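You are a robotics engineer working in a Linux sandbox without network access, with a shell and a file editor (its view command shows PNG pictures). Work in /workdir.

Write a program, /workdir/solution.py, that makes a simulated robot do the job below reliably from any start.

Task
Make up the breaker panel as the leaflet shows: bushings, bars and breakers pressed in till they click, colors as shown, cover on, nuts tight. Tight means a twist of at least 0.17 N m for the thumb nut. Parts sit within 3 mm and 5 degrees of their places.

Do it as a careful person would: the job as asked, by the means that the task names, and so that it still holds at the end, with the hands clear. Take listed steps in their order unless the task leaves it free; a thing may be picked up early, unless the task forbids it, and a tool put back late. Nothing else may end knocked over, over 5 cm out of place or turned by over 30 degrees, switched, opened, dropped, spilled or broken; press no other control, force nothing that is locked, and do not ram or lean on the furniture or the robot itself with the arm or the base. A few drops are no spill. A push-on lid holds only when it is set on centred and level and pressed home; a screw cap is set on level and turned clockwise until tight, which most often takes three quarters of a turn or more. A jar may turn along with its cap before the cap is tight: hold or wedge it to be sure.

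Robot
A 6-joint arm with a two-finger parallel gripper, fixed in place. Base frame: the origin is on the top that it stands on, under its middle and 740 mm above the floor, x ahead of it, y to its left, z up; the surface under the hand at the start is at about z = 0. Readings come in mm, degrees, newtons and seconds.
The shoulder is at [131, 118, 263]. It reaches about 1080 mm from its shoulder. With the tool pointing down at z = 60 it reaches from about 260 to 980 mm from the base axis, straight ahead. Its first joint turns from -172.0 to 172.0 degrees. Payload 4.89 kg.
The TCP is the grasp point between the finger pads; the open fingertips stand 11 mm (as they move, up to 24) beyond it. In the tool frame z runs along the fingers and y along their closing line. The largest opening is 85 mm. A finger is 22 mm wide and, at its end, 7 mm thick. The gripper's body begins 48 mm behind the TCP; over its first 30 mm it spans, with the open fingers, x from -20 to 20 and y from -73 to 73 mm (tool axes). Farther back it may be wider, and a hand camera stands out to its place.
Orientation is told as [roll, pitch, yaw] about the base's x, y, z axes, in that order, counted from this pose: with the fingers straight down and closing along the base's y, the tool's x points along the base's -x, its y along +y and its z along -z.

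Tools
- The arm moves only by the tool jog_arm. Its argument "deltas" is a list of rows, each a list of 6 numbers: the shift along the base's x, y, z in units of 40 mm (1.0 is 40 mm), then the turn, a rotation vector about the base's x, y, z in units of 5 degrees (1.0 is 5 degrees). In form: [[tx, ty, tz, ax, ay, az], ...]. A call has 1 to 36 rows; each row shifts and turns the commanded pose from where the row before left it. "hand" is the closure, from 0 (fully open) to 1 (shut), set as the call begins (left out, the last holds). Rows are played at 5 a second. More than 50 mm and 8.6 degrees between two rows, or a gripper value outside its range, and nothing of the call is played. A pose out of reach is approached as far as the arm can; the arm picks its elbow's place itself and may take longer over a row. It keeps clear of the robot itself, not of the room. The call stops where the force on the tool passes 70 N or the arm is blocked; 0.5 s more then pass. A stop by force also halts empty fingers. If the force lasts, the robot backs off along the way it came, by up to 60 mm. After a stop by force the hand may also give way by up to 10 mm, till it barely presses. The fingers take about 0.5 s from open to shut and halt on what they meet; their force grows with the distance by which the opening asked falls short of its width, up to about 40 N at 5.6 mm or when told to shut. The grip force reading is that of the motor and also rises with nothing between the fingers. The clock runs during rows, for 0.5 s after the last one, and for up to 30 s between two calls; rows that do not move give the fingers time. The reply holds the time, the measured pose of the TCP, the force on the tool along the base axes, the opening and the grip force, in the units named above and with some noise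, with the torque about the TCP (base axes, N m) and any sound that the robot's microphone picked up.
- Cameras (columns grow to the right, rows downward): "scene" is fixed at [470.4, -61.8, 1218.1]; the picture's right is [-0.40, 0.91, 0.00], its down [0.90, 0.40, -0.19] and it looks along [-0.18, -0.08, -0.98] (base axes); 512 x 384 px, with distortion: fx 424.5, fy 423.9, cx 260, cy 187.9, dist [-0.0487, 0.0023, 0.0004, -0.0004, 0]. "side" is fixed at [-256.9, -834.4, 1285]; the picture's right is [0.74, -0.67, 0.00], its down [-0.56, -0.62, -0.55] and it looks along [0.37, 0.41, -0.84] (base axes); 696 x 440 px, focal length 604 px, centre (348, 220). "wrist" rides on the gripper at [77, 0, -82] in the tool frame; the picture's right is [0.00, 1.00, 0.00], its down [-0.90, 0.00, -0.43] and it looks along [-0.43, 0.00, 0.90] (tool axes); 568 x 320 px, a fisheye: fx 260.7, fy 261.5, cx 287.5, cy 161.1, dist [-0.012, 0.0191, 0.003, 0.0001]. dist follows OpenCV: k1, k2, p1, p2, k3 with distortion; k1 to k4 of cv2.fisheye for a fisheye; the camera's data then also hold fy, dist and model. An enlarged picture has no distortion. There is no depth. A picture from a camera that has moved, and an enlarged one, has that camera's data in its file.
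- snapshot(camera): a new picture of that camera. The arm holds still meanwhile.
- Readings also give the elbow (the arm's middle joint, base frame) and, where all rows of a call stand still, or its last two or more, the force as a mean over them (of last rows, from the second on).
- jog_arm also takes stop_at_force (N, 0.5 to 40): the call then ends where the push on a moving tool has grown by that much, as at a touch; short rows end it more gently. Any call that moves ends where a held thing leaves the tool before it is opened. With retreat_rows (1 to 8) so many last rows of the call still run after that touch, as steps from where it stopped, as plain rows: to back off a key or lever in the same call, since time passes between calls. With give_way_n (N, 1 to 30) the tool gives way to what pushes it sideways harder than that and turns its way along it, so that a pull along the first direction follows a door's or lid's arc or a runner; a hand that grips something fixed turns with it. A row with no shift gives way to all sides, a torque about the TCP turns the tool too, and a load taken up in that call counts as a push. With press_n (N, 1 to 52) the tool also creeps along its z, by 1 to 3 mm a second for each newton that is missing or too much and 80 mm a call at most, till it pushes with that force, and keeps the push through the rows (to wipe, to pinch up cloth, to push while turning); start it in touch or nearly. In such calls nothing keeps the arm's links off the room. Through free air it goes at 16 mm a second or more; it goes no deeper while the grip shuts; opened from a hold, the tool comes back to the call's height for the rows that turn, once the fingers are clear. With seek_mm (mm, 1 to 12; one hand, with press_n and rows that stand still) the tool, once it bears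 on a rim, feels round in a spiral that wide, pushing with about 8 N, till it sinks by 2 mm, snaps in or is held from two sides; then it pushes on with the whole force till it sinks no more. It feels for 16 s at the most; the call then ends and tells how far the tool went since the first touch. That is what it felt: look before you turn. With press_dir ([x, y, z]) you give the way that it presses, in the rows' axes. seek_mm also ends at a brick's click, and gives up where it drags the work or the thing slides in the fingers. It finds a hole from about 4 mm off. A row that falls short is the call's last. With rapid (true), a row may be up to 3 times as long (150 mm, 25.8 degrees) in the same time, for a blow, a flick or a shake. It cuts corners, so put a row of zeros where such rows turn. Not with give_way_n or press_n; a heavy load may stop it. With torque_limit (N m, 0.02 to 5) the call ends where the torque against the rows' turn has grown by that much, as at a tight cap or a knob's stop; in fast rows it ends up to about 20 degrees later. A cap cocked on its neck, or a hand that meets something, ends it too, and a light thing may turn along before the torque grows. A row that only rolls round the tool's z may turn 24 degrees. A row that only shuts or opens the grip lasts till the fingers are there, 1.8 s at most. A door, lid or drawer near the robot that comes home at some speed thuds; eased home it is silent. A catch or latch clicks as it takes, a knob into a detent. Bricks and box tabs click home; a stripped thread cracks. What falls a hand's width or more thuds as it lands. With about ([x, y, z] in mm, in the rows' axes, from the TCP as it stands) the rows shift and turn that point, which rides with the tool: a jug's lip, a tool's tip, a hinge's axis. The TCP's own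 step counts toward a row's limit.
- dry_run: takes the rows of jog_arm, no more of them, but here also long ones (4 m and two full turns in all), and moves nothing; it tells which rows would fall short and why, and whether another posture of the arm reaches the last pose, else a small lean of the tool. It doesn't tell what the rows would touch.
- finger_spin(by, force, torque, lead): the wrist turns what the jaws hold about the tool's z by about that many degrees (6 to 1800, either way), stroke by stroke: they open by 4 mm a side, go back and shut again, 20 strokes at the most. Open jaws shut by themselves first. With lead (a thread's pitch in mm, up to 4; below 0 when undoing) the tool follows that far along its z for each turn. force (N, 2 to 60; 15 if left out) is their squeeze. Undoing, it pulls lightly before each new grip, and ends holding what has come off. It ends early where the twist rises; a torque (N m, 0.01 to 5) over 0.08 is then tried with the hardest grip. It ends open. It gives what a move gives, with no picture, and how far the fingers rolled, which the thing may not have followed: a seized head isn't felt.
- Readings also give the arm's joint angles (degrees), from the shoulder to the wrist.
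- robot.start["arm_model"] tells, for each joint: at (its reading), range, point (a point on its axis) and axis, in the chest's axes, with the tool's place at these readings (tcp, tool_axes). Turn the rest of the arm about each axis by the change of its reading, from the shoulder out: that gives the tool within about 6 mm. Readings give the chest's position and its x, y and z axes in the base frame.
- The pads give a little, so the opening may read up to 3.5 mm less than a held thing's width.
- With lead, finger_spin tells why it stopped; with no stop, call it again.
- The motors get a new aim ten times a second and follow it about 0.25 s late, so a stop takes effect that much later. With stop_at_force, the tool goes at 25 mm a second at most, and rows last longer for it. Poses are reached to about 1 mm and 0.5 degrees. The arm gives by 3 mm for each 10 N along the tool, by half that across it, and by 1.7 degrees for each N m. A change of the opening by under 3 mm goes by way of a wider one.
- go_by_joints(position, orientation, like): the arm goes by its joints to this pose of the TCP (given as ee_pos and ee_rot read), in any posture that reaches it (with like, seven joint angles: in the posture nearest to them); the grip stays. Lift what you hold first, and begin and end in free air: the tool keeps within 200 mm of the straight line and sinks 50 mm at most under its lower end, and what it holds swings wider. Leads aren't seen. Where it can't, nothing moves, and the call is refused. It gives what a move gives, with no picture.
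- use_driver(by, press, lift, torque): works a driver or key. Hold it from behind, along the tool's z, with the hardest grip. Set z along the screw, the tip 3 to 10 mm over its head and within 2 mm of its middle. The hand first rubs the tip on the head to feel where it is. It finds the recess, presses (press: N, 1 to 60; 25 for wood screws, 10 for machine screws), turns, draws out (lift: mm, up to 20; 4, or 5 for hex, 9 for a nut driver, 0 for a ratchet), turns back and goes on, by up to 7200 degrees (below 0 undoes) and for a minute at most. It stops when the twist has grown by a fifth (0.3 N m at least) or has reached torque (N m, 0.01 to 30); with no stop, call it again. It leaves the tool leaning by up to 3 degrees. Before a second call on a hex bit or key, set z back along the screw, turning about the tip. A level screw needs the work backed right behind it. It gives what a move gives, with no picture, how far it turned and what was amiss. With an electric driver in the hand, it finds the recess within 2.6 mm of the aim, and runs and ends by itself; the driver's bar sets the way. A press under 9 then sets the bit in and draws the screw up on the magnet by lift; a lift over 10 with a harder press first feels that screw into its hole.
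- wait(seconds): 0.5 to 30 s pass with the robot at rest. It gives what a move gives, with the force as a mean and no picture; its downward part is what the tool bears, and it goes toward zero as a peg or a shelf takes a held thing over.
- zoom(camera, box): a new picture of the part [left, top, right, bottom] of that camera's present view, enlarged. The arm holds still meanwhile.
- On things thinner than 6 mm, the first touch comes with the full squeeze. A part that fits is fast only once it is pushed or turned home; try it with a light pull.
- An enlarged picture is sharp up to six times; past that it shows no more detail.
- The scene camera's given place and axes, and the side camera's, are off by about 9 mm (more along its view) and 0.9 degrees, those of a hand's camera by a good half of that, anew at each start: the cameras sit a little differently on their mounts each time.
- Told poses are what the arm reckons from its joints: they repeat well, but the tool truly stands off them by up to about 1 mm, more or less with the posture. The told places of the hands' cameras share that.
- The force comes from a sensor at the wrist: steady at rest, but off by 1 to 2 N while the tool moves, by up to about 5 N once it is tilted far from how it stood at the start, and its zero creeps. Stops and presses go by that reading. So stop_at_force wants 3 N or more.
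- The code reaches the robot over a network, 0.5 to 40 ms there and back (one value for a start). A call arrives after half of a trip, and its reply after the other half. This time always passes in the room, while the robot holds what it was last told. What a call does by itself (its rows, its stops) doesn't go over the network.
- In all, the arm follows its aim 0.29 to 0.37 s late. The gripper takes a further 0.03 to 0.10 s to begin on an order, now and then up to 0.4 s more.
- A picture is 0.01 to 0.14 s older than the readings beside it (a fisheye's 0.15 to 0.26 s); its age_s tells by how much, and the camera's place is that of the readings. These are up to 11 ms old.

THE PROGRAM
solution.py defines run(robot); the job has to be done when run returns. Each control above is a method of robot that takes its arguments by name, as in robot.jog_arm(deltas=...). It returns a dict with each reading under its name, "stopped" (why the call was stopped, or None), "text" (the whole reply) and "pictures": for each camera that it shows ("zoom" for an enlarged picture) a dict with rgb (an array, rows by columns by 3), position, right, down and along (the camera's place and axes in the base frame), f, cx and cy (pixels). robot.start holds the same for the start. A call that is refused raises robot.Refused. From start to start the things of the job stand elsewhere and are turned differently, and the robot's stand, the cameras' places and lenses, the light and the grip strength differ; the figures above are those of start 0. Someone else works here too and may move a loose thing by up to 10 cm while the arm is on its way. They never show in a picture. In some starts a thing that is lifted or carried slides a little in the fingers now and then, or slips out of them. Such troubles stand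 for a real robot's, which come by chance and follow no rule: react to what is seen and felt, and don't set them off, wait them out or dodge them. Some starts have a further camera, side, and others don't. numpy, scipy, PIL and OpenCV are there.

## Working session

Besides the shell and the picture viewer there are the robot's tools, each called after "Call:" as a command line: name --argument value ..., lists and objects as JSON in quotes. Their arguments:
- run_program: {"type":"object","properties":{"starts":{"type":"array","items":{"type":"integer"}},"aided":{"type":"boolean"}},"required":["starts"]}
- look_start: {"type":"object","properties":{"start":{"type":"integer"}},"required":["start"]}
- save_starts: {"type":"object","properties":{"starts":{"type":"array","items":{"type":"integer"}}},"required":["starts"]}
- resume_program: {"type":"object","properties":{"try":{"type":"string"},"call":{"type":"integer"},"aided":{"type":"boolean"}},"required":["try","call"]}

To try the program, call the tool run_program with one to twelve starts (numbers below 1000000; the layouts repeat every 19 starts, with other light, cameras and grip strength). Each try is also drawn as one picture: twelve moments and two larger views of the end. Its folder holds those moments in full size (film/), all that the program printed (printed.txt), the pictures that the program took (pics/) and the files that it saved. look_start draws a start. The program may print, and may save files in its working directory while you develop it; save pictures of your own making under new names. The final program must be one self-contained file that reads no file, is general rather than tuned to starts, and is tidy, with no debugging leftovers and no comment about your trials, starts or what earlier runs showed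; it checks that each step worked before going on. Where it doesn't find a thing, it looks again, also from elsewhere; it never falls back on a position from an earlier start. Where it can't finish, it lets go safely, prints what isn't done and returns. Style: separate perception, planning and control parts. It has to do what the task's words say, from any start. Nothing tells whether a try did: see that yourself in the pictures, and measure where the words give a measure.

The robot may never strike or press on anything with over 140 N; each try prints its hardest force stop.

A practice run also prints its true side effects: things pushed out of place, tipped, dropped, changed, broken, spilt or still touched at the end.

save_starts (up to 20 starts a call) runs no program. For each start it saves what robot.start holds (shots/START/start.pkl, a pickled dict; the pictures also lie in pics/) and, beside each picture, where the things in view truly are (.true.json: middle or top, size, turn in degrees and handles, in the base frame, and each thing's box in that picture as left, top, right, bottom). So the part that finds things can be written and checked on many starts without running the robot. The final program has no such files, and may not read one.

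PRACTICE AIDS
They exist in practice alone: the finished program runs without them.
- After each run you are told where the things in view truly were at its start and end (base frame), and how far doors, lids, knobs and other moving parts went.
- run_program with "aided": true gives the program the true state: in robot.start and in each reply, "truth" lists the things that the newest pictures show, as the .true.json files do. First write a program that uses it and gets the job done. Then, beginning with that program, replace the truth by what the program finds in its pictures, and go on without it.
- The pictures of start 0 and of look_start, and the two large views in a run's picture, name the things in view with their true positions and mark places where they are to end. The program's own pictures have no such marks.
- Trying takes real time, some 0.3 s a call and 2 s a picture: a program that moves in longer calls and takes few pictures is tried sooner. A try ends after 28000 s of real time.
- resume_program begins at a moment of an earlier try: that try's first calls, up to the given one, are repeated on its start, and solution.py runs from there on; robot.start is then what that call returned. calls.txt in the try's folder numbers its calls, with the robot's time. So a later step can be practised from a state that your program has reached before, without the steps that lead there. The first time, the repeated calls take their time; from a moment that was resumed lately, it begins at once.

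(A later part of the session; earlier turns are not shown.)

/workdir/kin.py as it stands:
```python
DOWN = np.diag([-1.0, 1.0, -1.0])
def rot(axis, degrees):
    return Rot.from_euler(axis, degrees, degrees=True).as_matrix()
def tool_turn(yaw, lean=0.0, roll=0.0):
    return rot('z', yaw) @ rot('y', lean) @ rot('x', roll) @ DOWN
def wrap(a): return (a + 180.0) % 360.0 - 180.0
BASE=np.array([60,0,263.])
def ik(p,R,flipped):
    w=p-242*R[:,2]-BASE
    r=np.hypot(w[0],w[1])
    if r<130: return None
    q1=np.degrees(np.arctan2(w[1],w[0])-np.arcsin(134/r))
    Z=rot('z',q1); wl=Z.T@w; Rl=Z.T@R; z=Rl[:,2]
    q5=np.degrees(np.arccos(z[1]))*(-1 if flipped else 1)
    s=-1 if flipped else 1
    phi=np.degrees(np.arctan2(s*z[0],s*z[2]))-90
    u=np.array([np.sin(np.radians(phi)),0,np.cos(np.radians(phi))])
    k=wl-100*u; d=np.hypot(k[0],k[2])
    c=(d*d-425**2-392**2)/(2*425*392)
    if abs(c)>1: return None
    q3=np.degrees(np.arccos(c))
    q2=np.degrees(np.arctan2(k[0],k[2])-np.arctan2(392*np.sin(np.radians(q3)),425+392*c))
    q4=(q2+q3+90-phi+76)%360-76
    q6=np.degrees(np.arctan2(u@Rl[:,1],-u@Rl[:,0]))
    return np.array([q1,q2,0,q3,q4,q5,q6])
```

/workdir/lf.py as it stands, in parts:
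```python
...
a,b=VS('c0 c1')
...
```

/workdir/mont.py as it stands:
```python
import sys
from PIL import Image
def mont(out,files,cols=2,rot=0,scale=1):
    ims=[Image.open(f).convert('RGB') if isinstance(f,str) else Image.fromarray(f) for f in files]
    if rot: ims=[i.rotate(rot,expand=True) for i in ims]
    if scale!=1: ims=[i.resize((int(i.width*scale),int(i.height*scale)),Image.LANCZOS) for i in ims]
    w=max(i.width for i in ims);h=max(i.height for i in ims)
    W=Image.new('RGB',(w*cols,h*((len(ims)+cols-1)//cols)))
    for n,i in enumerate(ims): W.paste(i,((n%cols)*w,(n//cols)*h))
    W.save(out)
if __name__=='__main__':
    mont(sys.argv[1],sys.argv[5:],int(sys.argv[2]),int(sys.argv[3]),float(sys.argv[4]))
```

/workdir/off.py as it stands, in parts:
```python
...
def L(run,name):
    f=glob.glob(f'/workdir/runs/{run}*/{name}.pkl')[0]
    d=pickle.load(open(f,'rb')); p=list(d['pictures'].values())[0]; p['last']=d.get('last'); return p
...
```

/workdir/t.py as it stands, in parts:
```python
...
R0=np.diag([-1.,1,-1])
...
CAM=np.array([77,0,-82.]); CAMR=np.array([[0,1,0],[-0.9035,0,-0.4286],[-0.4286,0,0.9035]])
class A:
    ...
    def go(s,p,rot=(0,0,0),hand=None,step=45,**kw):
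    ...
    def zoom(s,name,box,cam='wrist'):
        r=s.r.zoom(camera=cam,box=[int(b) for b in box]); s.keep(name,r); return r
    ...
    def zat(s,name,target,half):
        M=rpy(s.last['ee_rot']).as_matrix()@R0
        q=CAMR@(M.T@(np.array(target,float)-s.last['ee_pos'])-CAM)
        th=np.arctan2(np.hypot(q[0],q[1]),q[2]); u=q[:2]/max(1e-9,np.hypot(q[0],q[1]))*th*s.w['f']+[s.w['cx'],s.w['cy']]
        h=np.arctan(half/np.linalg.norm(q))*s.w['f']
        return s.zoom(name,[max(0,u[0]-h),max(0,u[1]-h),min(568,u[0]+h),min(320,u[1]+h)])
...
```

View /workdir/start0/pics/000_scene.png

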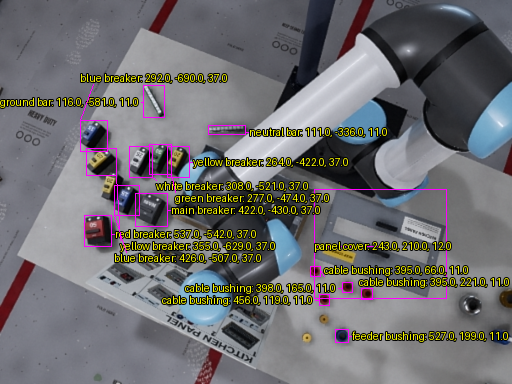

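View /workdir/start0/pics/000_side.png

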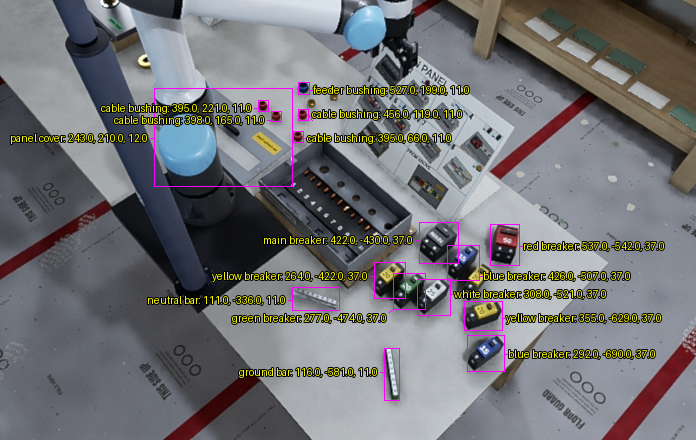

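```bash
cd /workdir; cat lf.py; ls runs/006_start0 runs/004_start0 | head -100; ls v; python -c "
from off import *
mont('v/a.png',[L('006',n)['rgb'] for n in 'lf0 lf1 lf2 pl0'.split()],2)
mont('v/b.png',[L('004',n)['rgb'] for n in 'p0 p5 seat0 s0 u1 c0'.split()],3)
"
```

```text
from meas import *
from off import tri,grid
vs=VS('lf0 lf1 lf2','006')
s=cv2.SIFT_create(); F=[s.detectAndCompute(cv2.cvtColor(v.rgb,cv2.COLOR_RGB2GRAY),None) for v in vs]
P=[]
for a,b in ((0,1),(0,2)):
    for m,n in cv2.BFMatcher().knnMatch(F[a][1],F[b][1],2):
        if m.distance<.75*n.distance:
            p,e=tri([vs[a],vs[b]],[F[a][0][m.queryIdx].pt,F[b][0][m.trainIdx].pt])
            if max(e)<.7 and p[0]>490 and p[2]>10 and -410<p[1]<0: P.append(p)
P=np.array(P); r=least_squares(lambda c:c[0]+c[1]*P[:,1]+c[2]*P[:,2]-P[:,0],[500,0,.5],loss='cauchy'); c=r.x
yaw=-np.degrees(np.arctan(c[1])); lean=np.degrees(np.arctan(c[2]*np.cos(np.radians(yaw)))); print(len(P),c,yaw,lean)
T=shift(c[0]+c[1]*-203,-203,0)@turn('z',yaw)@turn('y',lean-90)
def rect(v,x0,x1,y0,y1,res):
    A,B=np.meshgrid(x1-(np.arange(int((x1-x0)*res))+.5)/res,y1-(np.arange(int((y1-y0)*res))+.5)/res,indexing='ij')
    uv=v.proj(apply(T,np.stack([A,B,0*A],-1))).astype('f4'); o=cv2.remap(v.rgb,uv[...,0],uv[...,1],cv2.INTER_CUBIC)
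    return grid(o,((x0+x1)/2,(y0+y1)/2),((x1-x0)/2,(y1-y0)/2),res,20 if res<4 else 10)
mont('v/a.png',[rect(vs[0],-20,330,-230,230,2),rect(V(L('003','leafz'),cal),-10,110,-190,-30,5.75)],2)
a,b=VS('c0 c1')
print('plate corner',a.onz([567-(1506-1106)*568/553,567-(1222-1106)*568/553],101),a.onz([567-(1506-1106)*568/553,567-(1247-1106)*568/553],70))
v=V(L('008','h4'),cal); 
for uv in ([567-260,567-118],):
    d=v.ray(uv); print('stud top',v.t+d*((-191.1-153-v.t[1])/d[1]))
runs/004_start0:
b0.pkl
b1.pkl
b2.pkl
b3.pkl
c0.pkl
c1.pkl
c2.pkl
calls.txt
film
film.png
g0.pkl
g1.pkl
m0.pkl
n0.pkl
n1.pkl
p0.pkl
p1.pkl
p10.pkl
p2.pkl
p3.pkl
p4.pkl
p5.pkl
p6.pkl
p7.pkl
p8.pkl
p9.pkl
pics
printed.txt
q0.pkl
q1.pkl
q2.pkl
r0.pkl
r1.pkl
s0.pkl
s1.pkl
seat0.pkl
solution.py
stab.pkl
stab2.pkl
u0.pkl
u1.pkl
u2.pkl

runs/006_start0:
calls.txt
film
film.png
lf0.pkl
lf1.pkl
lf2.pkl
pics
pl0.pkl
pl1.pkl
printed.txt
side0.pkl
side1.pkl
side2.pkl
solution.py
a.png
b.png
scene_0.png
scene_1.png
side_0.png
side_1.png
wrist_0.png
wrist_1.png
```

View /workdir/v/a.png

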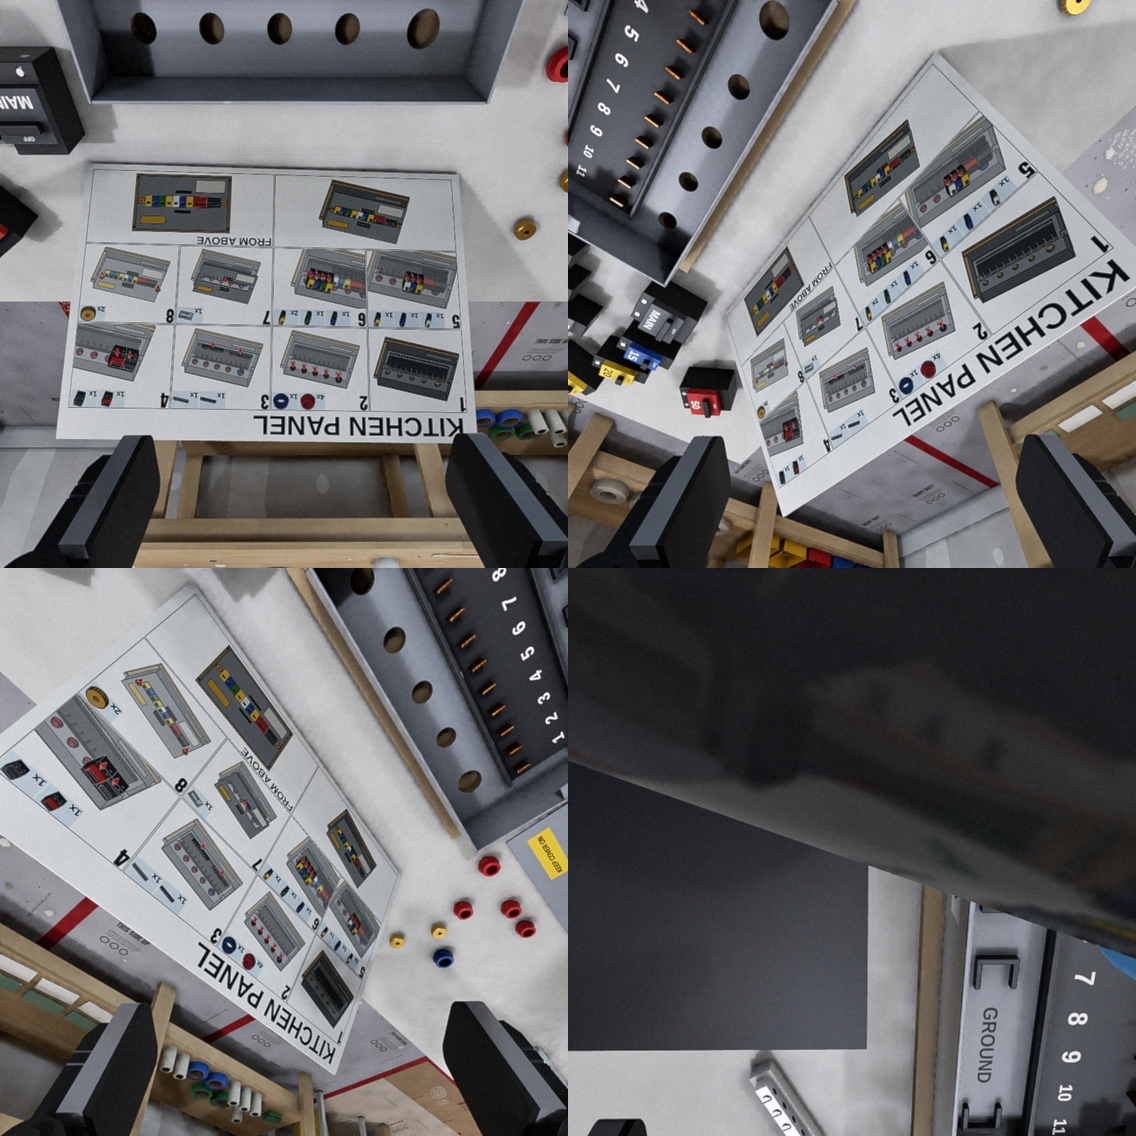

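View /workdir/v/b.png

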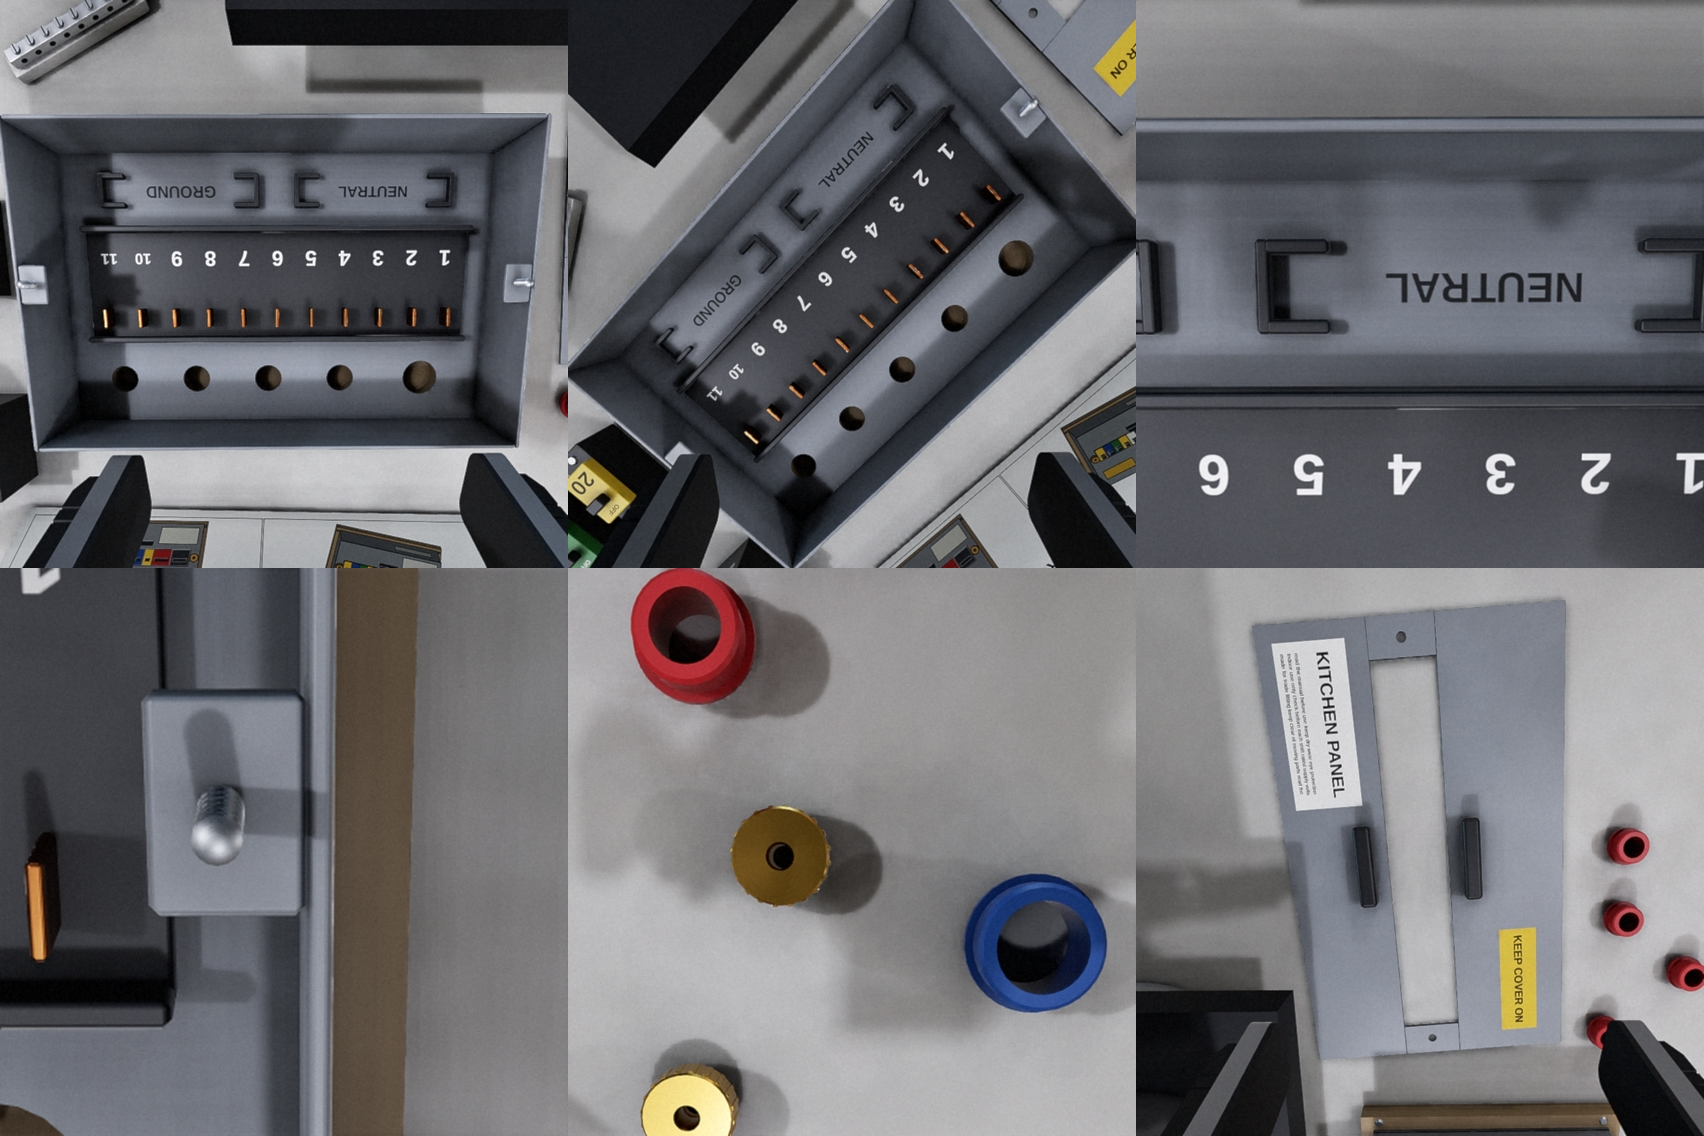

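```bash
cd /workdir; python -c "
from off import *
mont('v/a.png',[L('004',n)['rgb'] for n in 'b0 b2 r0 m0 g0 n0'.split()]+[L('008',n)['rgb'] for n in 'h3 h4'.split()],4,scale=.75)
mont('v/b.png',[f'shots/{i}/pics/000_wrist.png' for i in range(19)],4,scale=.7)
import json,pickle
for i in range(19):
    s=pickle.load(open(f'shots/{i}/start.pkl','rb')); w=s['pictures']['wrist']
    print(i,s['ee_pos'],s['ee_rot'],s['chest position'],round(w['f'],1),w['rgb'].shape,list(s['pictures']),np.round(s['arm_model']['joints'][0]['point'],1) if i<0 else '')
print(s['arm_model']); print(w.keys())
"
```

```text
0 [530.4, -125.3, 323.4] [0.0, 0.0, 0.0] [0.0, 0.0, 263.0] 260.7 (320, 568, 3) ['scene', 'wrist', 'side'] 
1 [394.0, -212.2, 318.7] [0.0, 0.0, -0.1] [-0.0, 0.1, 263.0] 260.7 (320, 568, 3) ['scene', 'wrist', 'side'] 
2 [325.5, -294.2, 382.8] [-0.1, 0.0, -0.1] [-0.0, 0.1, 263.0] 260.7 (320, 568, 3) ['scene', 'wrist', 'side'] 
3 [619.0, -154.7, 359.3] [0.0, 0.0, 0.0] [0.1, 0.1, 262.8] 260.7 (320, 568, 3) ['scene', 'wrist', 'side'] 
4 [246.0, -526.7, 322.9] [0.0, 0.1, 0.0] [0.0, -0.0, 263.0] 260.7 (320, 568, 3) ['scene', 'wrist', 'side'] 
5 [432.7, -74.9, 307.0] [0.0, 0.0, 0.0] [0.1, 0.1, 263.0] 260.7 (320, 568, 3) ['scene', 'wrist', 'side'] 
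6 [291.8, -572.0, 286.5] [-0.1, 0.0, 0.0] [-0.0, 0.1, 262.9] 260.7 (320, 568, 3) ['scene', 'wrist', 'side'] 
7 [552.9, -137.2, 371.1] [0.0, 0.0, 0.0] [0.3, -0.1, 263.1] 260.7 (320, 568, 3) ['scene', 'wrist', 'side'] 
8 [492.7, -108.0, 309.6] [0.0, 0.0, 0.0] [-0.1, -0.0, 263.1] 260.7 (320, 568, 3) ['scene', 'wrist', 'side'] 
9 [400.8, -365.4, 360.7] [0.0, 0.0, 0.0] [0.2, -0.0, 263.0] 260.7 (320, 568, 3) ['scene', 'wrist', 'side'] 
10 [519.0, -359.6, 341.2] [0.0, 0.0, 0.0] [-0.1, 0.0, 262.7] 260.7 (320, 568, 3) ['scene', 'wrist', 'side'] 
11 [459.6, -292.5, 305.8] [0.0, 0.0, 0.0] [0.1, -0.1, 263.1] 260.7 (320, 568, 3) ['scene', 'wrist', 'side'] 
12 [416.1, -389.2, 344.5] [0.0, 0.0, 0.1] [-0.0, -0.2, 263.0] 260.7 (320, 568, 3) ['scene', 'wrist', 'side'] 
13 [130.8, -459.2, 306.8] [-0.1, 0.0, 0.0] [-0.1, -0.0, 263.0] 260.7 (320, 568, 3) ['scene', 'wrist', 'side'] 
14 [562.0, 51.8, 379.0] [0.0, -0.1, 0.1] [-0.1, -0.0, 262.9] 260.7 (320, 568, 3) ['scene', 'wrist', 'side'] 
15 [641.4, -23.6, 336.9] [0.0, 0.0, 0.0] [0.3, 0.2, 263.1] 260.7 (320, 568, 3) ['scene', 'wrist', 'side'] 
16 [532.2, -188.5, 388.0] [0.0, 0.0, 0.1] [-0.1, -0.2, 263.0] 260.7 (320, 568, 3) ['scene', 'wrist', 'side'] 
17 [493.6, -248.5, 369.0] [-0.1, 0.0, 0.1] [-0.1, -0.1, 263.1] 260.7 (320, 568, 3) ['scene', 'wrist', 'side'] 
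18 [452.6, 54.3, 337.9] [0.0, -0.1, 0.1] [-0.1, 0.0, 263.1] 260.7 (320, 568, 3) ['scene', 'wrist', 'side'] 
{'at': [-11.91, -14.69, 0.0, 118.62, 104.02, 89.95, -11.97], 'range': [[-170.0, 170.0], [-95.0, 112.0], [0.0, 0.0], [2.0, 164.0], [-66.0, 273.0], [-170.0, 170.0], [-175.0, 175.0]], 'point': [[60.0, 0.0, 0.0], [88.5, 135.0, 0.0], [88.5, 135.0, 0.0], [-44.0, 29.1, 411.1], [328.2, -49.4, 316.8], [354.4, 74.8, 316.8], [452.5, 54.3, 216.9]], 'axis': [[0.0, 0.0, 1.0], [0.2064, 0.9785, 0.0], [0.0, 0.0, 0.0], [0.2064, 0.9785, 0.0], [-0.2064, -0.9785, 0.0], [-0.9785, 0.2064, -0.0016], [0.0018, 0.0006, -1.0]], 'slides': [False, False, False, False, False, False, False], 'tcp': [452.7, 54.3, 74.9], 'tool_axes': [[-1.0, -0.001, -0.0018], [-0.001, 1.0, 0.0006], [0.0018, 0.0006, -1.0]]}
dict_keys(['position', 'right', 'down', 'along', 'f', 'cx', 'cy', 'fy', 'dist', 'model', 'age_s', 'rgb'])
```

View /workdir/v/a.png

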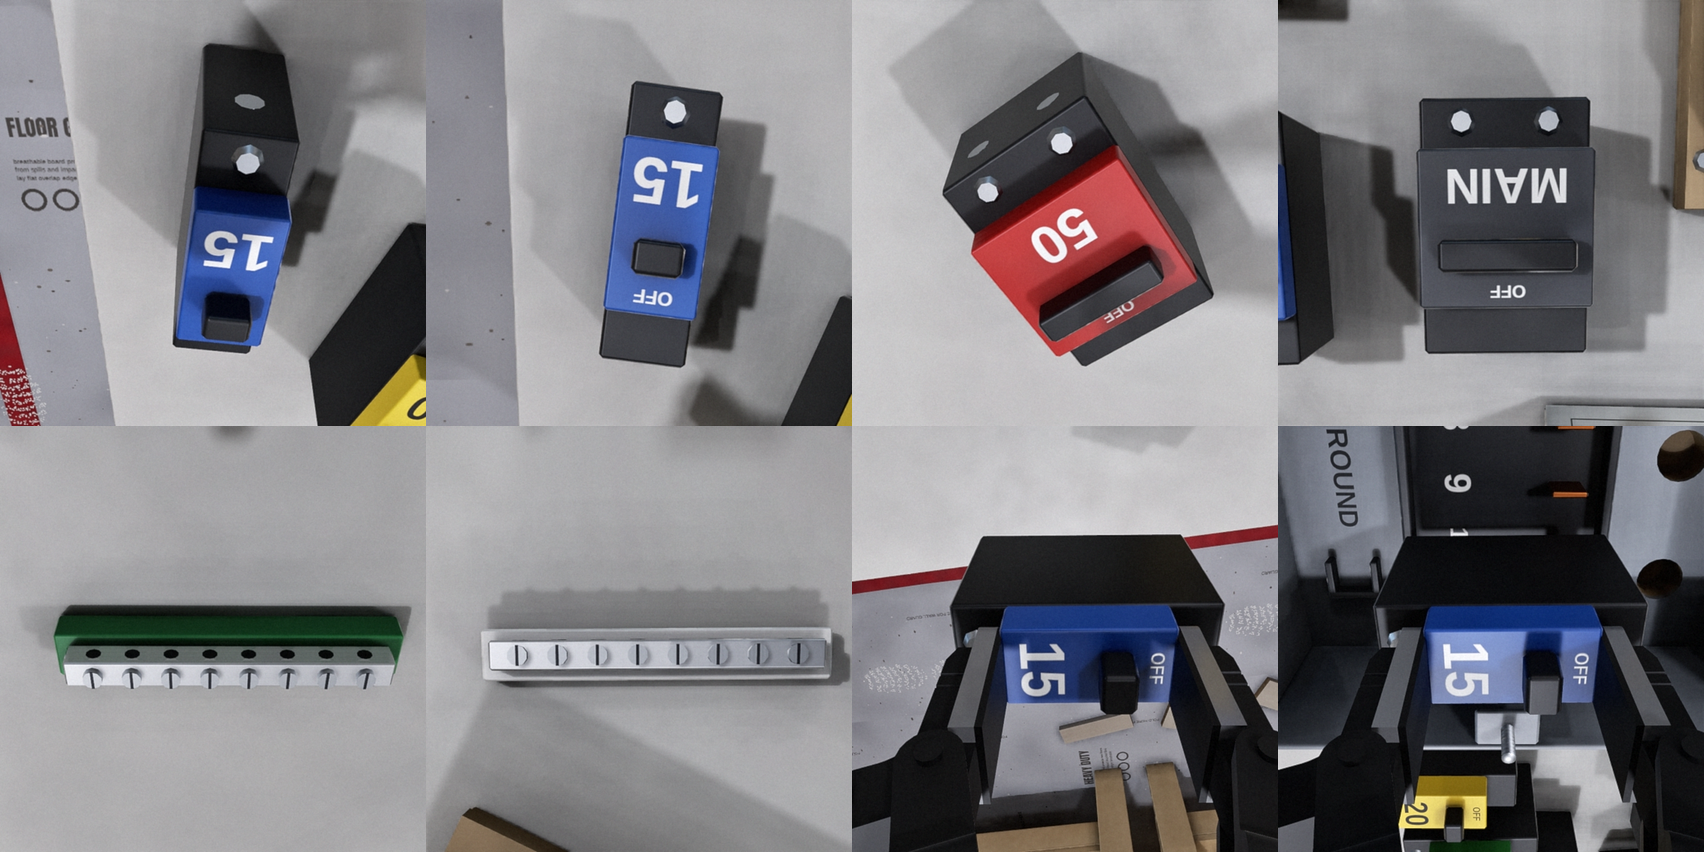

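View /workdir/v/b.png

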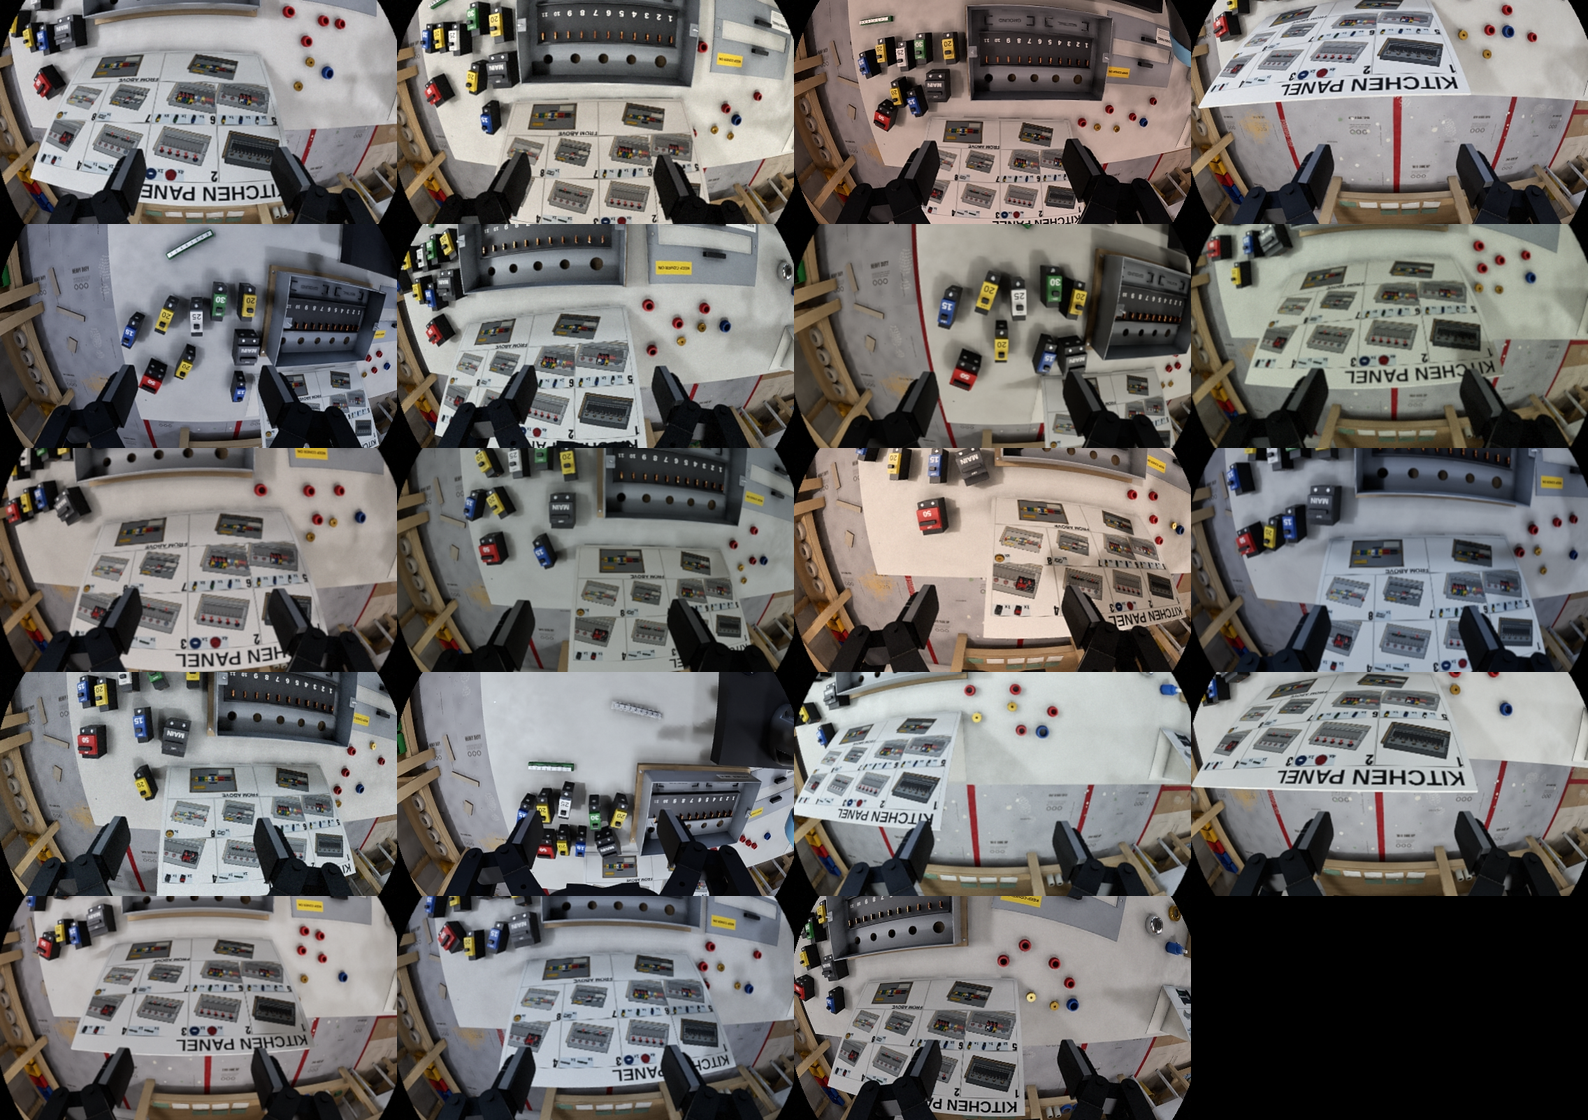

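```bash
cd /workdir; cat > collect.py <<'EOF'
def eye_pose(target,dist,az,slant):
    R=Rot.from_euler('z',az,degrees=True)*Rot.from_euler('y',25.4-slant,degrees=True); M=R.as_matrix()@R0
    return np.array(target,float)-M@CAMR[2]*dist-M@CAM,R
SURVEY=[([60+480*np.cos(np.radians(a)),480*np.sin(np.radians(a)),0],540,a,10) for a in (37,14,-9,-32,-55,-78)]
C=[283,-191,27]
CAL=[(C,330,-100,20),(C,300,-60,0),(C,400,-20,30),(C,270,20,5),(C,340,60,25),(C,330,95,0)]
def run(robot):
    a=A(robot); T=robot.start['truth']; pickle.dump(T,open('truth.pkl','wb'))
    a.go(np.array(a.last['ee_pos'])*[1,1,0]+[0,0,420])
    for i,s in enumerate(SURVEY):
        a.go(*eye_pose(*s)); a.zoom(f'sv{i}',[135,8,440,313])
    for i,s in enumerate(CAL):
        a.go(*eye_pose(*s)); a.zat(f'cal{i}',C,160)
    a.go(*eye_pose([520,-305,45],280,0,35)); a.zat('leaf0',[520,-305,45],90); a.zoom('leaf1',[135,8,440,313])
    a.go([400,-200,330])
    seen=set()
    def pos(t): return np.array(t.get('middle',t.get('top')),float)
    for t in sorted(T,key=lambda t:pos(t)[1]):
        n=t['name'].replace(' ','_')
        if n in seen: continue
        seen.add(n); p=pos(t)
        yaw=0 if 'bush' in n else -90
        if 'bush' in n and p[0]>480: yaw=-90
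        h=330 if 'cover' in n else 2*p[2]+(125 if 'bush' in n or 'bar' in n else 105)
        if np.hypot(p[0]-60,p[1])<280: p[:2]=np.array([60,0])+(p[:2]-[60,0])*280/np.hypot(p[0]-60,p[1])
        a.go([p[0],p[1],330],(0,0,yaw)); 
        if p[0]>470 and -500<p[1]<120: h=300
        a.go([p[0],p[1],h],(0,0,yaw)); a.zat('hv_'+n,pos(t),260 if 'cover' in n else 85); a.go([p[0],p[1],330],(0,0,yaw))
EOF
cat lib0.py collect.py > solution.py; cat lib0.py kin.py collect.py > t.py; cat >> t.py <<'EOF'
for s in SURVEY+CAL+[([520,-305,45],280,0,35)]:
    p,R=eye_pose(*s); q=ik(p,R.as_matrix()@R0,False); print(p.round(),None if q is None else q.round())
import json; print(json.load(open('shots/2/pics/000_scene.true.json')).__repr__()[:700])
EOF
python t.py
```

```text
[411. 264. 432.] [ 22.  -0.   0.  90.  75.  94. -15.]
[486. 106. 432.] [ -1.  -0.   0.  90.  75.  94. -15.]
[493. -69. 432.] [-24.  -0.   0.  90.  75.  94. -15.]
[ 432. -233.  432.] [-47.  -0.   0.  90.  75.  94. -15.]
[ 312. -360.  432.] [-70.  -0.   0.  90.  75.  94. -15.]
[ 151. -429.  432.] [-93.  -0.   0.  90.  75.  94. -15.]
[ 291. -148.  248.] [-65. -31.   0. 140. 105.  87.  35.]
[ 300. -221.  220.] [-65.  -3.   0. 124.  96.  92.  -5.]
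[ 173. -151.  298.] [-107.  -62.    0.  141.   79.   85.  -87.]
[ 302. -184.  192.] [-48. -10.   0. 139. 121. 109. -67.]
[ 249. -249.  253.] [ -78.  -25.    0.  138.  114.   90. -138.]
[ 280. -157.  250.] [ -52.  -42.    0.  154.  134.  103. -150.]
[ 449. -305.  206.] [-58.   6.   0. 124. 135.  82. -58.]
{'time_s': 0.0, 'things': [{'name': 'panel cover', 'centre': [271.0, 182.0, 12.0], 'size': [334.0, 214.0, 23.0], 'yaw': -90.0, 'tilt': 0, 'foot_top_z': [0.0, 23.0], 'box': [311, 67, 455, 180]}, {'name': 'feeder bushing', 'centre': [514.0, 252.0, 11.0], 'size': [34.0, 34.0, 22.0], 'yaw': -107.0, 'tilt': 0, 'foot_top_z': [0.0, 22.0], 'box': [435, 194, 449, 207]}, {'name': 'cable bushing', 'centre': [430.0, 271.0, 11.0], 'size': [28.0, 28.0, 22.0], 'yaw': -73.0, 'tilt': 0, 'foot_top_z': [0.0, 22.0], 'box': [431, 162, 442, 173]}, {'name': 'cable bushing', 'centre': [490.0, 181.0, 11.0], 'size': [28.0, 28.0, 22.0], 'yaw': -100.0, 'tilt': 0, 'foot_top_z': [0.0, 22.0], 'box': [407, 195, 419, 205]},
```

```bash
cd /workdir; sed -i "s/t.get('middle',t.get('top'))/t['centre']/; s/T=robot.start\['truth'\];/T=robot.start['truth']; T=T['things'] if isinstance(T,dict) else T;/" collect.py; sed -i "s/    a.go(np.array(a.last\['ee_pos'\])\*\[1,1,0\]+\[0,0,420\])/    a.go(np.array(a.last['ee_pos'])*[1,1,0]+[0,0,420]); a.go([490,-70,430])/" collect.py; cat lib0.py collect.py > solution.py; python -c "
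import json
for t in json.load(open('shots/2/pics/000_scene.true.json'))['things']: print(t['name'],t['size'],end='; ')
"
```

```text
panel cover [334.0, 214.0, 23.0]; feeder bushing [34.0, 34.0, 22.0]; cable bushing [28.0, 28.0, 22.0]; cable bushing [28.0, 28.0, 22.0]; cable bushing [28.0, 28.0, 22.0]; cable bushing [28.0, 28.0, 22.0]; neutral bar [110.0, 16.0, 22.0]; ground bar [110.0, 16.0, 22.0]; main breaker [50.0, 76.0, 74.0]; red breaker [50.0, 76.0, 74.0]; yellow breaker [25.0, 76.0, 74.0]; blue breaker [25.0, 76.0, 74.0]; white breaker [25.0, 76.0, 74.0]; yellow breaker [25.0, 76.0, 74.0]; green breaker [25.0, 76.0, 74.0]; blue breaker [25.0, 76.0, 74.0]; 
```

Call:
run_program --starts '[2,7,11,13]' --aided true

```text
start 2: the program ran to its end; ended at 101 s after 74 calls; force stops 0; side effects: none; picture: runs/009_start2/film.png
truly, at the start (base frame, mm): panel cover middle [271.0, 182.0, 12.0], turned -90.0 degrees; feeder bushing middle [514.0, 252.0, 11.0], turned -107.0 degrees; cable bushing middle [430.0, 271.0, 11.0], turned -73.0 degrees; cable bushing middle [490.0, 181.0, 11.0], turned -100.0 degrees; cable bushing middle [505.0, -31.0, 11.0], turned -104.0 degrees; cable bushing middle [461.0, 64.0, 11.0], turned -75.0 degrees; neutral bar middle [121.0, -357.0, 11.0], turned -91.0 degrees; ground bar middle [185.0, -627.0, 11.0], turned -95.0 degrees; main breaker middle [382.0, -443.0, 37.0], turned -93.0 degrees; red breaker middle [467.0, -631.0, 37.0], turned -119.0 degrees; yellow breaker middle [287.0, -402.0, 37.0], turned -87.0 degrees; blue breaker middle [304.0, -651.0, 37.0], turned -80.0 degrees; white breaker middle [295.0, -523.0, 37.0], turned -91.0 degrees; yellow breaker middle [278.0, -584.0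, 37.0], turned -91.0 degrees; green breaker middle [282.0, -472.0, 37.0], turned -92.0 degrees; blue breaker middle [423.0, -510.0, 37.0], turned -81.0 degrees
truly, at the end (base frame, mm): panel cover middle [271.0, 182.0, 12.0], turned -90.0 degrees; feeder bushing middle [514.0, 252.0, 11.0], turned -107.0 degrees; cable bushing middle [430.0, 271.0, 11.0], turned -73.0 degrees; cable bushing middle [490.0, 181.0, 11.0], turned -100.0 degrees; cable bushing middle [505.0, -31.0, 11.0], turned -104.0 degrees; cable bushing middle [461.0, 64.0, 11.0], turned -75.0 degrees; neutral bar middle [121.0, -357.0, 11.0], turned -91.0 degrees; ground bar middle [185.0, -627.0, 11.0], turned -95.0 degrees; main breaker middle [382.0, -443.0, 37.0], turned -93.0 degrees; red breaker middle [467.0, -631.0, 37.0], turned -119.0 degrees; yellow breaker middle [287.0, -402.0, 37.0], turned -87.0 degrees; blue breaker middle [304.0, -651.0, 37.0], turned -80.0 degrees; white breaker middle [295.0, -523.0, 37.0], turned -91.0 degrees; yellow breaker middle [278.0, -584.0, 37.0], turned -91.0 degrees; green breaker middle [282.0, -472.0, 37.0], turned -92.0 degrees; blue breaker middle [423.0, -510.0, 37.0], turned -81.0 degrees
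go [ 173.5 -151.1  297.9] -> time: 23.1 | ee_pos: [184.6, -157.2, 289.7] | ee_rot: [0.7, -2.1, -23.6] | force: [0.6, 0.3, -0.4] | ft_torque: [-0.04, 0.07, -0.02] | grip_width: 85.3 | gripper_force: 0.1 | joint angles: [-97.1, -55

start 7: the program ran to its end; ended at 105 s after 74 calls; force stops 0; side effects: none; picture: runs/009_start7/film.png
truly, at the start (base frame, mm): panel cover middle [289.0, 208.0, 12.0], turned -93.0 degrees; feeder bushing middle [499.0, 255.0, 11.0], turned -101.0 degrees; cable bushing middle [439.0, 225.0, 11.0], turned -116.0 degrees; cable bushing middle [497.0, 86.0, 11.0], turned -74.0 degrees; cable bushing middle [468.0, 137.0, 11.0], turned -79.0 degrees; cable bushing middle [441.0, 71.0, 11.0], turned -113.0 degrees; neutral bar middle [117.0, -351.0, 11.0], turned -58.0 degrees; ground bar middle [106.0, -592.0, 11.0], turned -78.0 degrees; main breaker middle [412.0, -433.0, 37.0], turned -70.0 degrees; red breaker middle [387.0, -660.0, 37.0], turned -95.0 degrees; yellow breaker middle [269.0, -412.0, 37.0], turned -104.0 degrees; blue breaker middle [262.0, -664.0, 37.0], turned -91.0 degrees; white breaker middle [269.0, -536.0, 37.0], turned -90.0 degrees; yellow breaker middle [294.0, -595.0, 37.0], turned -99.0 degrees; green breaker middle [303.0, -475.0, 37.0], turned -75.0 degrees; blue breaker middle [411.0, -508.0, 37.0], turned -89.0 degrees
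truly, at the end (base frame, mm): panel cover middle [289.0, 208.0, 12.0], turned -93.0 degrees; feeder bushing middle [499.0, 255.0, 11.0], turned -101.0 degrees; cable bushing middle [439.0, 225.0, 11.0], turned -116.0 degrees; cable bushing middle [497.0, 86.0, 11.0], turned -74.0 degrees; cable bushing middle [468.0, 137.0, 11.0], turned -79.0 degrees; cable bushing middle [441.0, 71.0, 11.0], turned -113.0 degrees; neutral bar middle [117.0, -351.0, 11.0], turned -58.0 degrees; ground bar middle [106.0, -592.0, 11.0], turned -78.0 degrees; main breaker middle [412.0, -433.0, 37.0], turned -70.0 degrees; red breaker middle [387.0, -660.0, 37.0], turned -95.0 degrees; yellow breaker middle [269.0, -412.0, 37.0], turned -104.0 degrees; blue breaker middle [262.0, -664.0, 37.0], turned -91.0 degrees; white breaker middle [269.0, -536.0, 37.0], turned -90.0 degrees; yellow breaker middle [294.0, -595.0, 37.0], turned -99.0 degrees; green breaker middle [303.0, -475.0, 37.0], turned -75.0 degrees; blue breaker middle [411.0, -508.0, 37.0], turned -89.0 degrees
go [ 173.5 -151.1  297.9] -> time: 23.2 | ee_pos: [184.2, -156.9, 291.2] | ee_rot: [0.9, -2.3, -23.7] | force: [0.9, 0.1, -0.3] | ft_torque: [0.0, 0.09, -0.02] | grip_width: 85.2 | gripper_force: 0.0 | joint angles: [-97.8, -55.7

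start 11: the program ran to its end; ended at 102 s after 74 calls; force stops 0; side effects: none; picture: runs/009_start11/film.png
truly, at the start (base frame, mm): panel cover middle [248.0, 211.0, 12.0], turned -81.0 degrees; feeder bushing middle [531.0, 299.0, 11.0], turned -119.0 degrees; cable bushing middle [417.0, 238.0, 11.0], turned -77.0 degrees; cable bushing middle [436.0, 159.0, 11.0], turned -87.0 degrees; cable bushing middle [529.0, 36.0, 11.0], turned -61.0 degrees; cable bushing middle [465.0, 66.0, 11.0], turned -95.0 degrees; neutral bar middle [85.0, -411.0, 11.0], turned -95.0 degrees; ground bar middle [182.0, -491.0, 11.0], turned -125.0 degrees; main breaker middle [425.0, -429.0, 37.0], turned -97.0 degrees; red breaker middle [492.0, -647.0, 37.0], turned -78.0 degrees; yellow breaker middle [297.0, -418.0, 37.0], turned -88.0 degrees; blue breaker middle [337.0, -649.0, 37.0], turned -81.0 degrees; white breaker middle [303.0, -525.0, 37.0], turned -87.0 degrees; yellow breaker middle [270.0, -585.0, 37.0], turned -101.0 degrees; green breaker middle [287.0, -479.0, 37.0], turned -89.0 degrees; blue breaker middle [460.0, -503.0, 37.0], turned -94.0 degrees
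truly, at the end (base frame, mm): panel cover middle [248.0, 211.0, 12.0], turned -81.0 degrees; feeder bushing middle [531.0, 299.0, 11.0], turned -119.0 degrees; cable bushing middle [417.0, 238.0, 11.0], turned -77.0 degrees; cable bushing middle [436.0, 159.0, 11.0], turned -87.0 degrees; cable bushing middle [529.0, 36.0, 11.0], turned -61.0 degrees; cable bushing middle [465.0, 66.0, 11.0], turned -95.0 degrees; neutral bar middle [85.0, -411.0, 11.0], turned -95.0 degrees; ground bar middle [182.0, -491.0, 11.0], turned -125.0 degrees; main breaker middle [425.0, -429.0, 37.0], turned -97.0 degrees; red breaker middle [492.0, -647.0, 37.0], turned -78.0 degrees; yellow breaker middle [297.0, -418.0, 37.0], turned -88.0 degrees; blue breaker middle [337.0, -649.0, 37.0], turned -81.0 degrees; white breaker middle [303.0, -525.0, 37.0], turned -87.0 degrees; yellow breaker middle [270.0, -585.0, 37.0], turned -101.0 degrees; green breaker middle [287.0, -479.0, 37.0], turned -89.0 degrees; blue breaker middle [460.0, -503.0, 37.0], turned -94.0 degrees
go [ 173.5 -151.1  297.9] -> time: 23.2 | ee_pos: [184.1, -156.6, 292.0] | ee_rot: [0.4, -2.4, -23.3] | force: [0.3, -0.2, 0.0] | ft_torque: [0.03, 0.05, -0.02] | grip_width: 85.1 | gripper_force: 0.2 | joint angles: [-97.8, -56.

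start 13: the program ran to its end; ended at 98 s after 74 calls; force stops 0; side effects: none; picture: runs/009_start13/film.png
truly, at the start (base frame, mm): panel cover middle [266.0, 198.0, 12.0], turned -77.0 degrees; feeder bushing middle [487.0, 278.0, 11.0], turned -95.0 degrees; cable bushing middle [528.0, 210.0, 11.0], turned -110.0 degrees; cable bushing middle [500.0, 152.0, 11.0], turned -63.0 degrees; cable bushing middle [467.0, 96.0, 11.0], turned -105.0 degrees; cable bushing middle [495.0, -42.0, 11.0], turned -57.0 degrees; neutral bar middle [63.0, -376.0, 11.0], turned -100.0 degrees; ground bar middle [189.0, -570.0, 11.0], turned -94.0 degrees; main breaker middle [404.0, -432.0, 37.0], turned -67.0 degrees; red breaker middle [414.0, -608.0, 37.0], turned -90.0 degrees; yellow breaker middle [300.0, -413.0, 37.0], turned -106.0 degrees; blue breaker middle [301.0, -645.0, 37.0], turned -112.0 degrees; white breaker middle [269.0, -535.0, 37.0], turned -102.0 degrees; yellow breaker middle [285.0, -587.0, 37.0], turned -90.0 degrees; green breaker middle [304.0, -467.0, 37.0], turned -87.0 degrees; blue breaker middle [400.0, -507.0, 37.0], turned -97.0 degrees
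truly, at the end (base frame, mm): panel cover middle [266.0, 198.0, 12.0], turned -77.0 degrees; feeder bushing middle [487.0, 278.0, 11.0], turned -95.0 degrees; cable bushing middle [528.0, 210.0, 11.0], turned -110.0 degrees; cable bushing middle [500.0, 152.0, 11.0], turned -63.0 degrees; cable bushing middle [467.0, 96.0, 11.0], turned -105.0 degrees; cable bushing middle [495.0, -42.0, 11.0], turned -57.0 degrees; neutral bar middle [63.0, -376.0, 11.0], turned -100.0 degrees; ground bar middle [189.0, -570.0, 11.0], turned -94.0 degrees; main breaker middle [404.0, -432.0, 37.0], turned -67.0 degrees; red breaker middle [414.0, -608.0, 37.0], turned -90.0 degrees; yellow breaker middle [300.0, -413.0, 37.0], turned -106.0 degrees; blue breaker middle [301.0, -645.0, 37.0], turned -112.0 degrees; white breaker middle [269.0, -535.0, 37.0], turned -102.0 degrees; yellow breaker middle [285.0, -587.0, 37.0], turned -90.0 degrees; green breaker middle [304.0, -467.0, 37.0], turned -87.0 degrees; blue breaker middle [400.0, -507.0, 37.0], turned -97.0 degrees
go [ 173.5 -151.1  297.9] -> time: 24.4 | ee_pos: [184.4, -157.4, 291.2] | ee_rot: [0.9, -2.2, -23.6] | force: [-0.1, -0.1, 0.3] | ft_torque: [-0.01, 0.01, -0.02] | grip_width: 85.2 | gripper_force: 0.1 | joint angles: [-97.6, -5
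go [  63. -376.  330.] -> time: 78.9 | ee_pos: [91.3, -380.9, 330.6] | ee_rot: [0.1, 0.0, -90.0] | force: [-0.4, 0.1, 0.4] | ft_torque: [-0.02, -0.04, -0.01] | grip_width: 85.2 | gripper_force: 0.0 | joint angles: [-105.9, -16
go [  63. -376.  147.] -> time: 79.8 | ee_pos: [90.1, -380.5, 325.2] | ee_rot: [0.0, 0.0, -90.0] | force: [-0.5, 0.1, 0.3] | ft_torque: [-0.02, -0.04, -0.02] | grip_width: 85.2 | gripper_force: 0.1 | joint angles: [-106.0, -16
go [  63. -376.  330.] -> time: 80.6 | ee_pos: [90.2, -380.5, 325.4] | ee_rot: [0.0, 0.0, -90.0] | force: [0.1, 0.0, 0.1] | ft_torque: [0.0, 0.04, -0.02] | grip_width: 85.2 | gripper_force: 0.1 | joint angles: [-106.0, -16.5,
```

```bash
cd /workdir; ls runs; ls runs/009*
```

```text
002_start1
003_start0
004_start0
005_start0
006_start0
007_start0
008_start0
009_start11
009_start13
009_start2
009_start7
runs/009_start11:
cal0.pkl
cal1.pkl
cal2.pkl
cal3.pkl
cal4.pkl
cal5.pkl
calls.txt
film
film.png
hv_blue_breaker.pkl
hv_cable_bushing.pkl
hv_feeder_bushing.pkl
hv_green_breaker.pkl
hv_ground_bar.pkl
hv_main_breaker.pkl
hv_neutral_bar.pkl
hv_panel_cover.pkl
hv_red_breaker.pkl
hv_white_breaker.pkl
hv_yellow_breaker.pkl
leaf0.pkl
leaf1.pkl
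pics
printed.txt
solution.py
sv0.pkl
sv1.pkl
sv2.pkl
sv3.pkl
sv4.pkl
sv5.pkl
truth.pkl

runs/009_start13:
cal0.pkl
cal1.pkl
cal2.pkl
cal3.pkl
cal4.pkl
cal5.pkl
calls.txt
film
film.png
hv_blue_breaker.pkl
hv_cable_bushing.pkl
hv_feeder_bushing.pkl
hv_green_breaker.pkl
hv_ground_bar.pkl
hv_main_breaker.pkl
hv_neutral_bar.pkl
hv_panel_cover.pkl
hv_red_breaker.pkl
hv_white_breaker.pkl
hv_yellow_breaker.pkl
leaf0.pkl
leaf1.pkl
pics
printed.txt
solution.py
sv0.pkl
sv1.pkl
sv2.pkl
sv3.pkl
sv4.pkl
sv5.pkl
truth.pkl

runs/009_start2:
cal0.pkl
cal1.pkl
cal2.pkl
cal3.pkl
cal4.pkl
cal5.pkl
calls.txt
film
film.png
hv_blue_breaker.pkl
hv_cable_bushing.pkl
hv_feeder_bushing.pkl
hv_green_breaker.pkl
hv_ground_bar.pkl
hv_main_breaker.pkl
hv_neutral_bar.pkl
hv_panel_cover.pkl
hv_red_breaker.pkl
hv_white_breaker.pkl
hv_yellow_breaker.pkl
leaf0.pkl
leaf1.pkl
pics
printed.txt
solution.py
sv0.pkl
sv1.pkl
sv2.pkl
sv3.pkl
sv4.pkl
sv5.pkl
truth.pkl

runs/009_start7:
cal0.pkl
cal1.pkl
cal2.pkl
cal3.pkl
cal4.pkl
cal5.pkl
calls.txt
film
film.png
hv_blue_breaker.pkl
hv_cable_bushing.pkl
hv_feeder_bushing.pkl
hv_green_breaker.pkl
hv_ground_bar.pkl
hv_main_breaker.pkl
hv_neutral_bar.pkl
hv_panel_cover.pkl
hv_red_breaker.pkl
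hv_white_breaker.pkl
hv_yellow_breaker.pkl
leaf0.pkl
leaf1.pkl
pics
printed.txt
solution.py
sv0.pkl
sv1.pkl
sv2.pkl
sv3.pkl
sv4.pkl
sv5.pkl
truth.pkl
```

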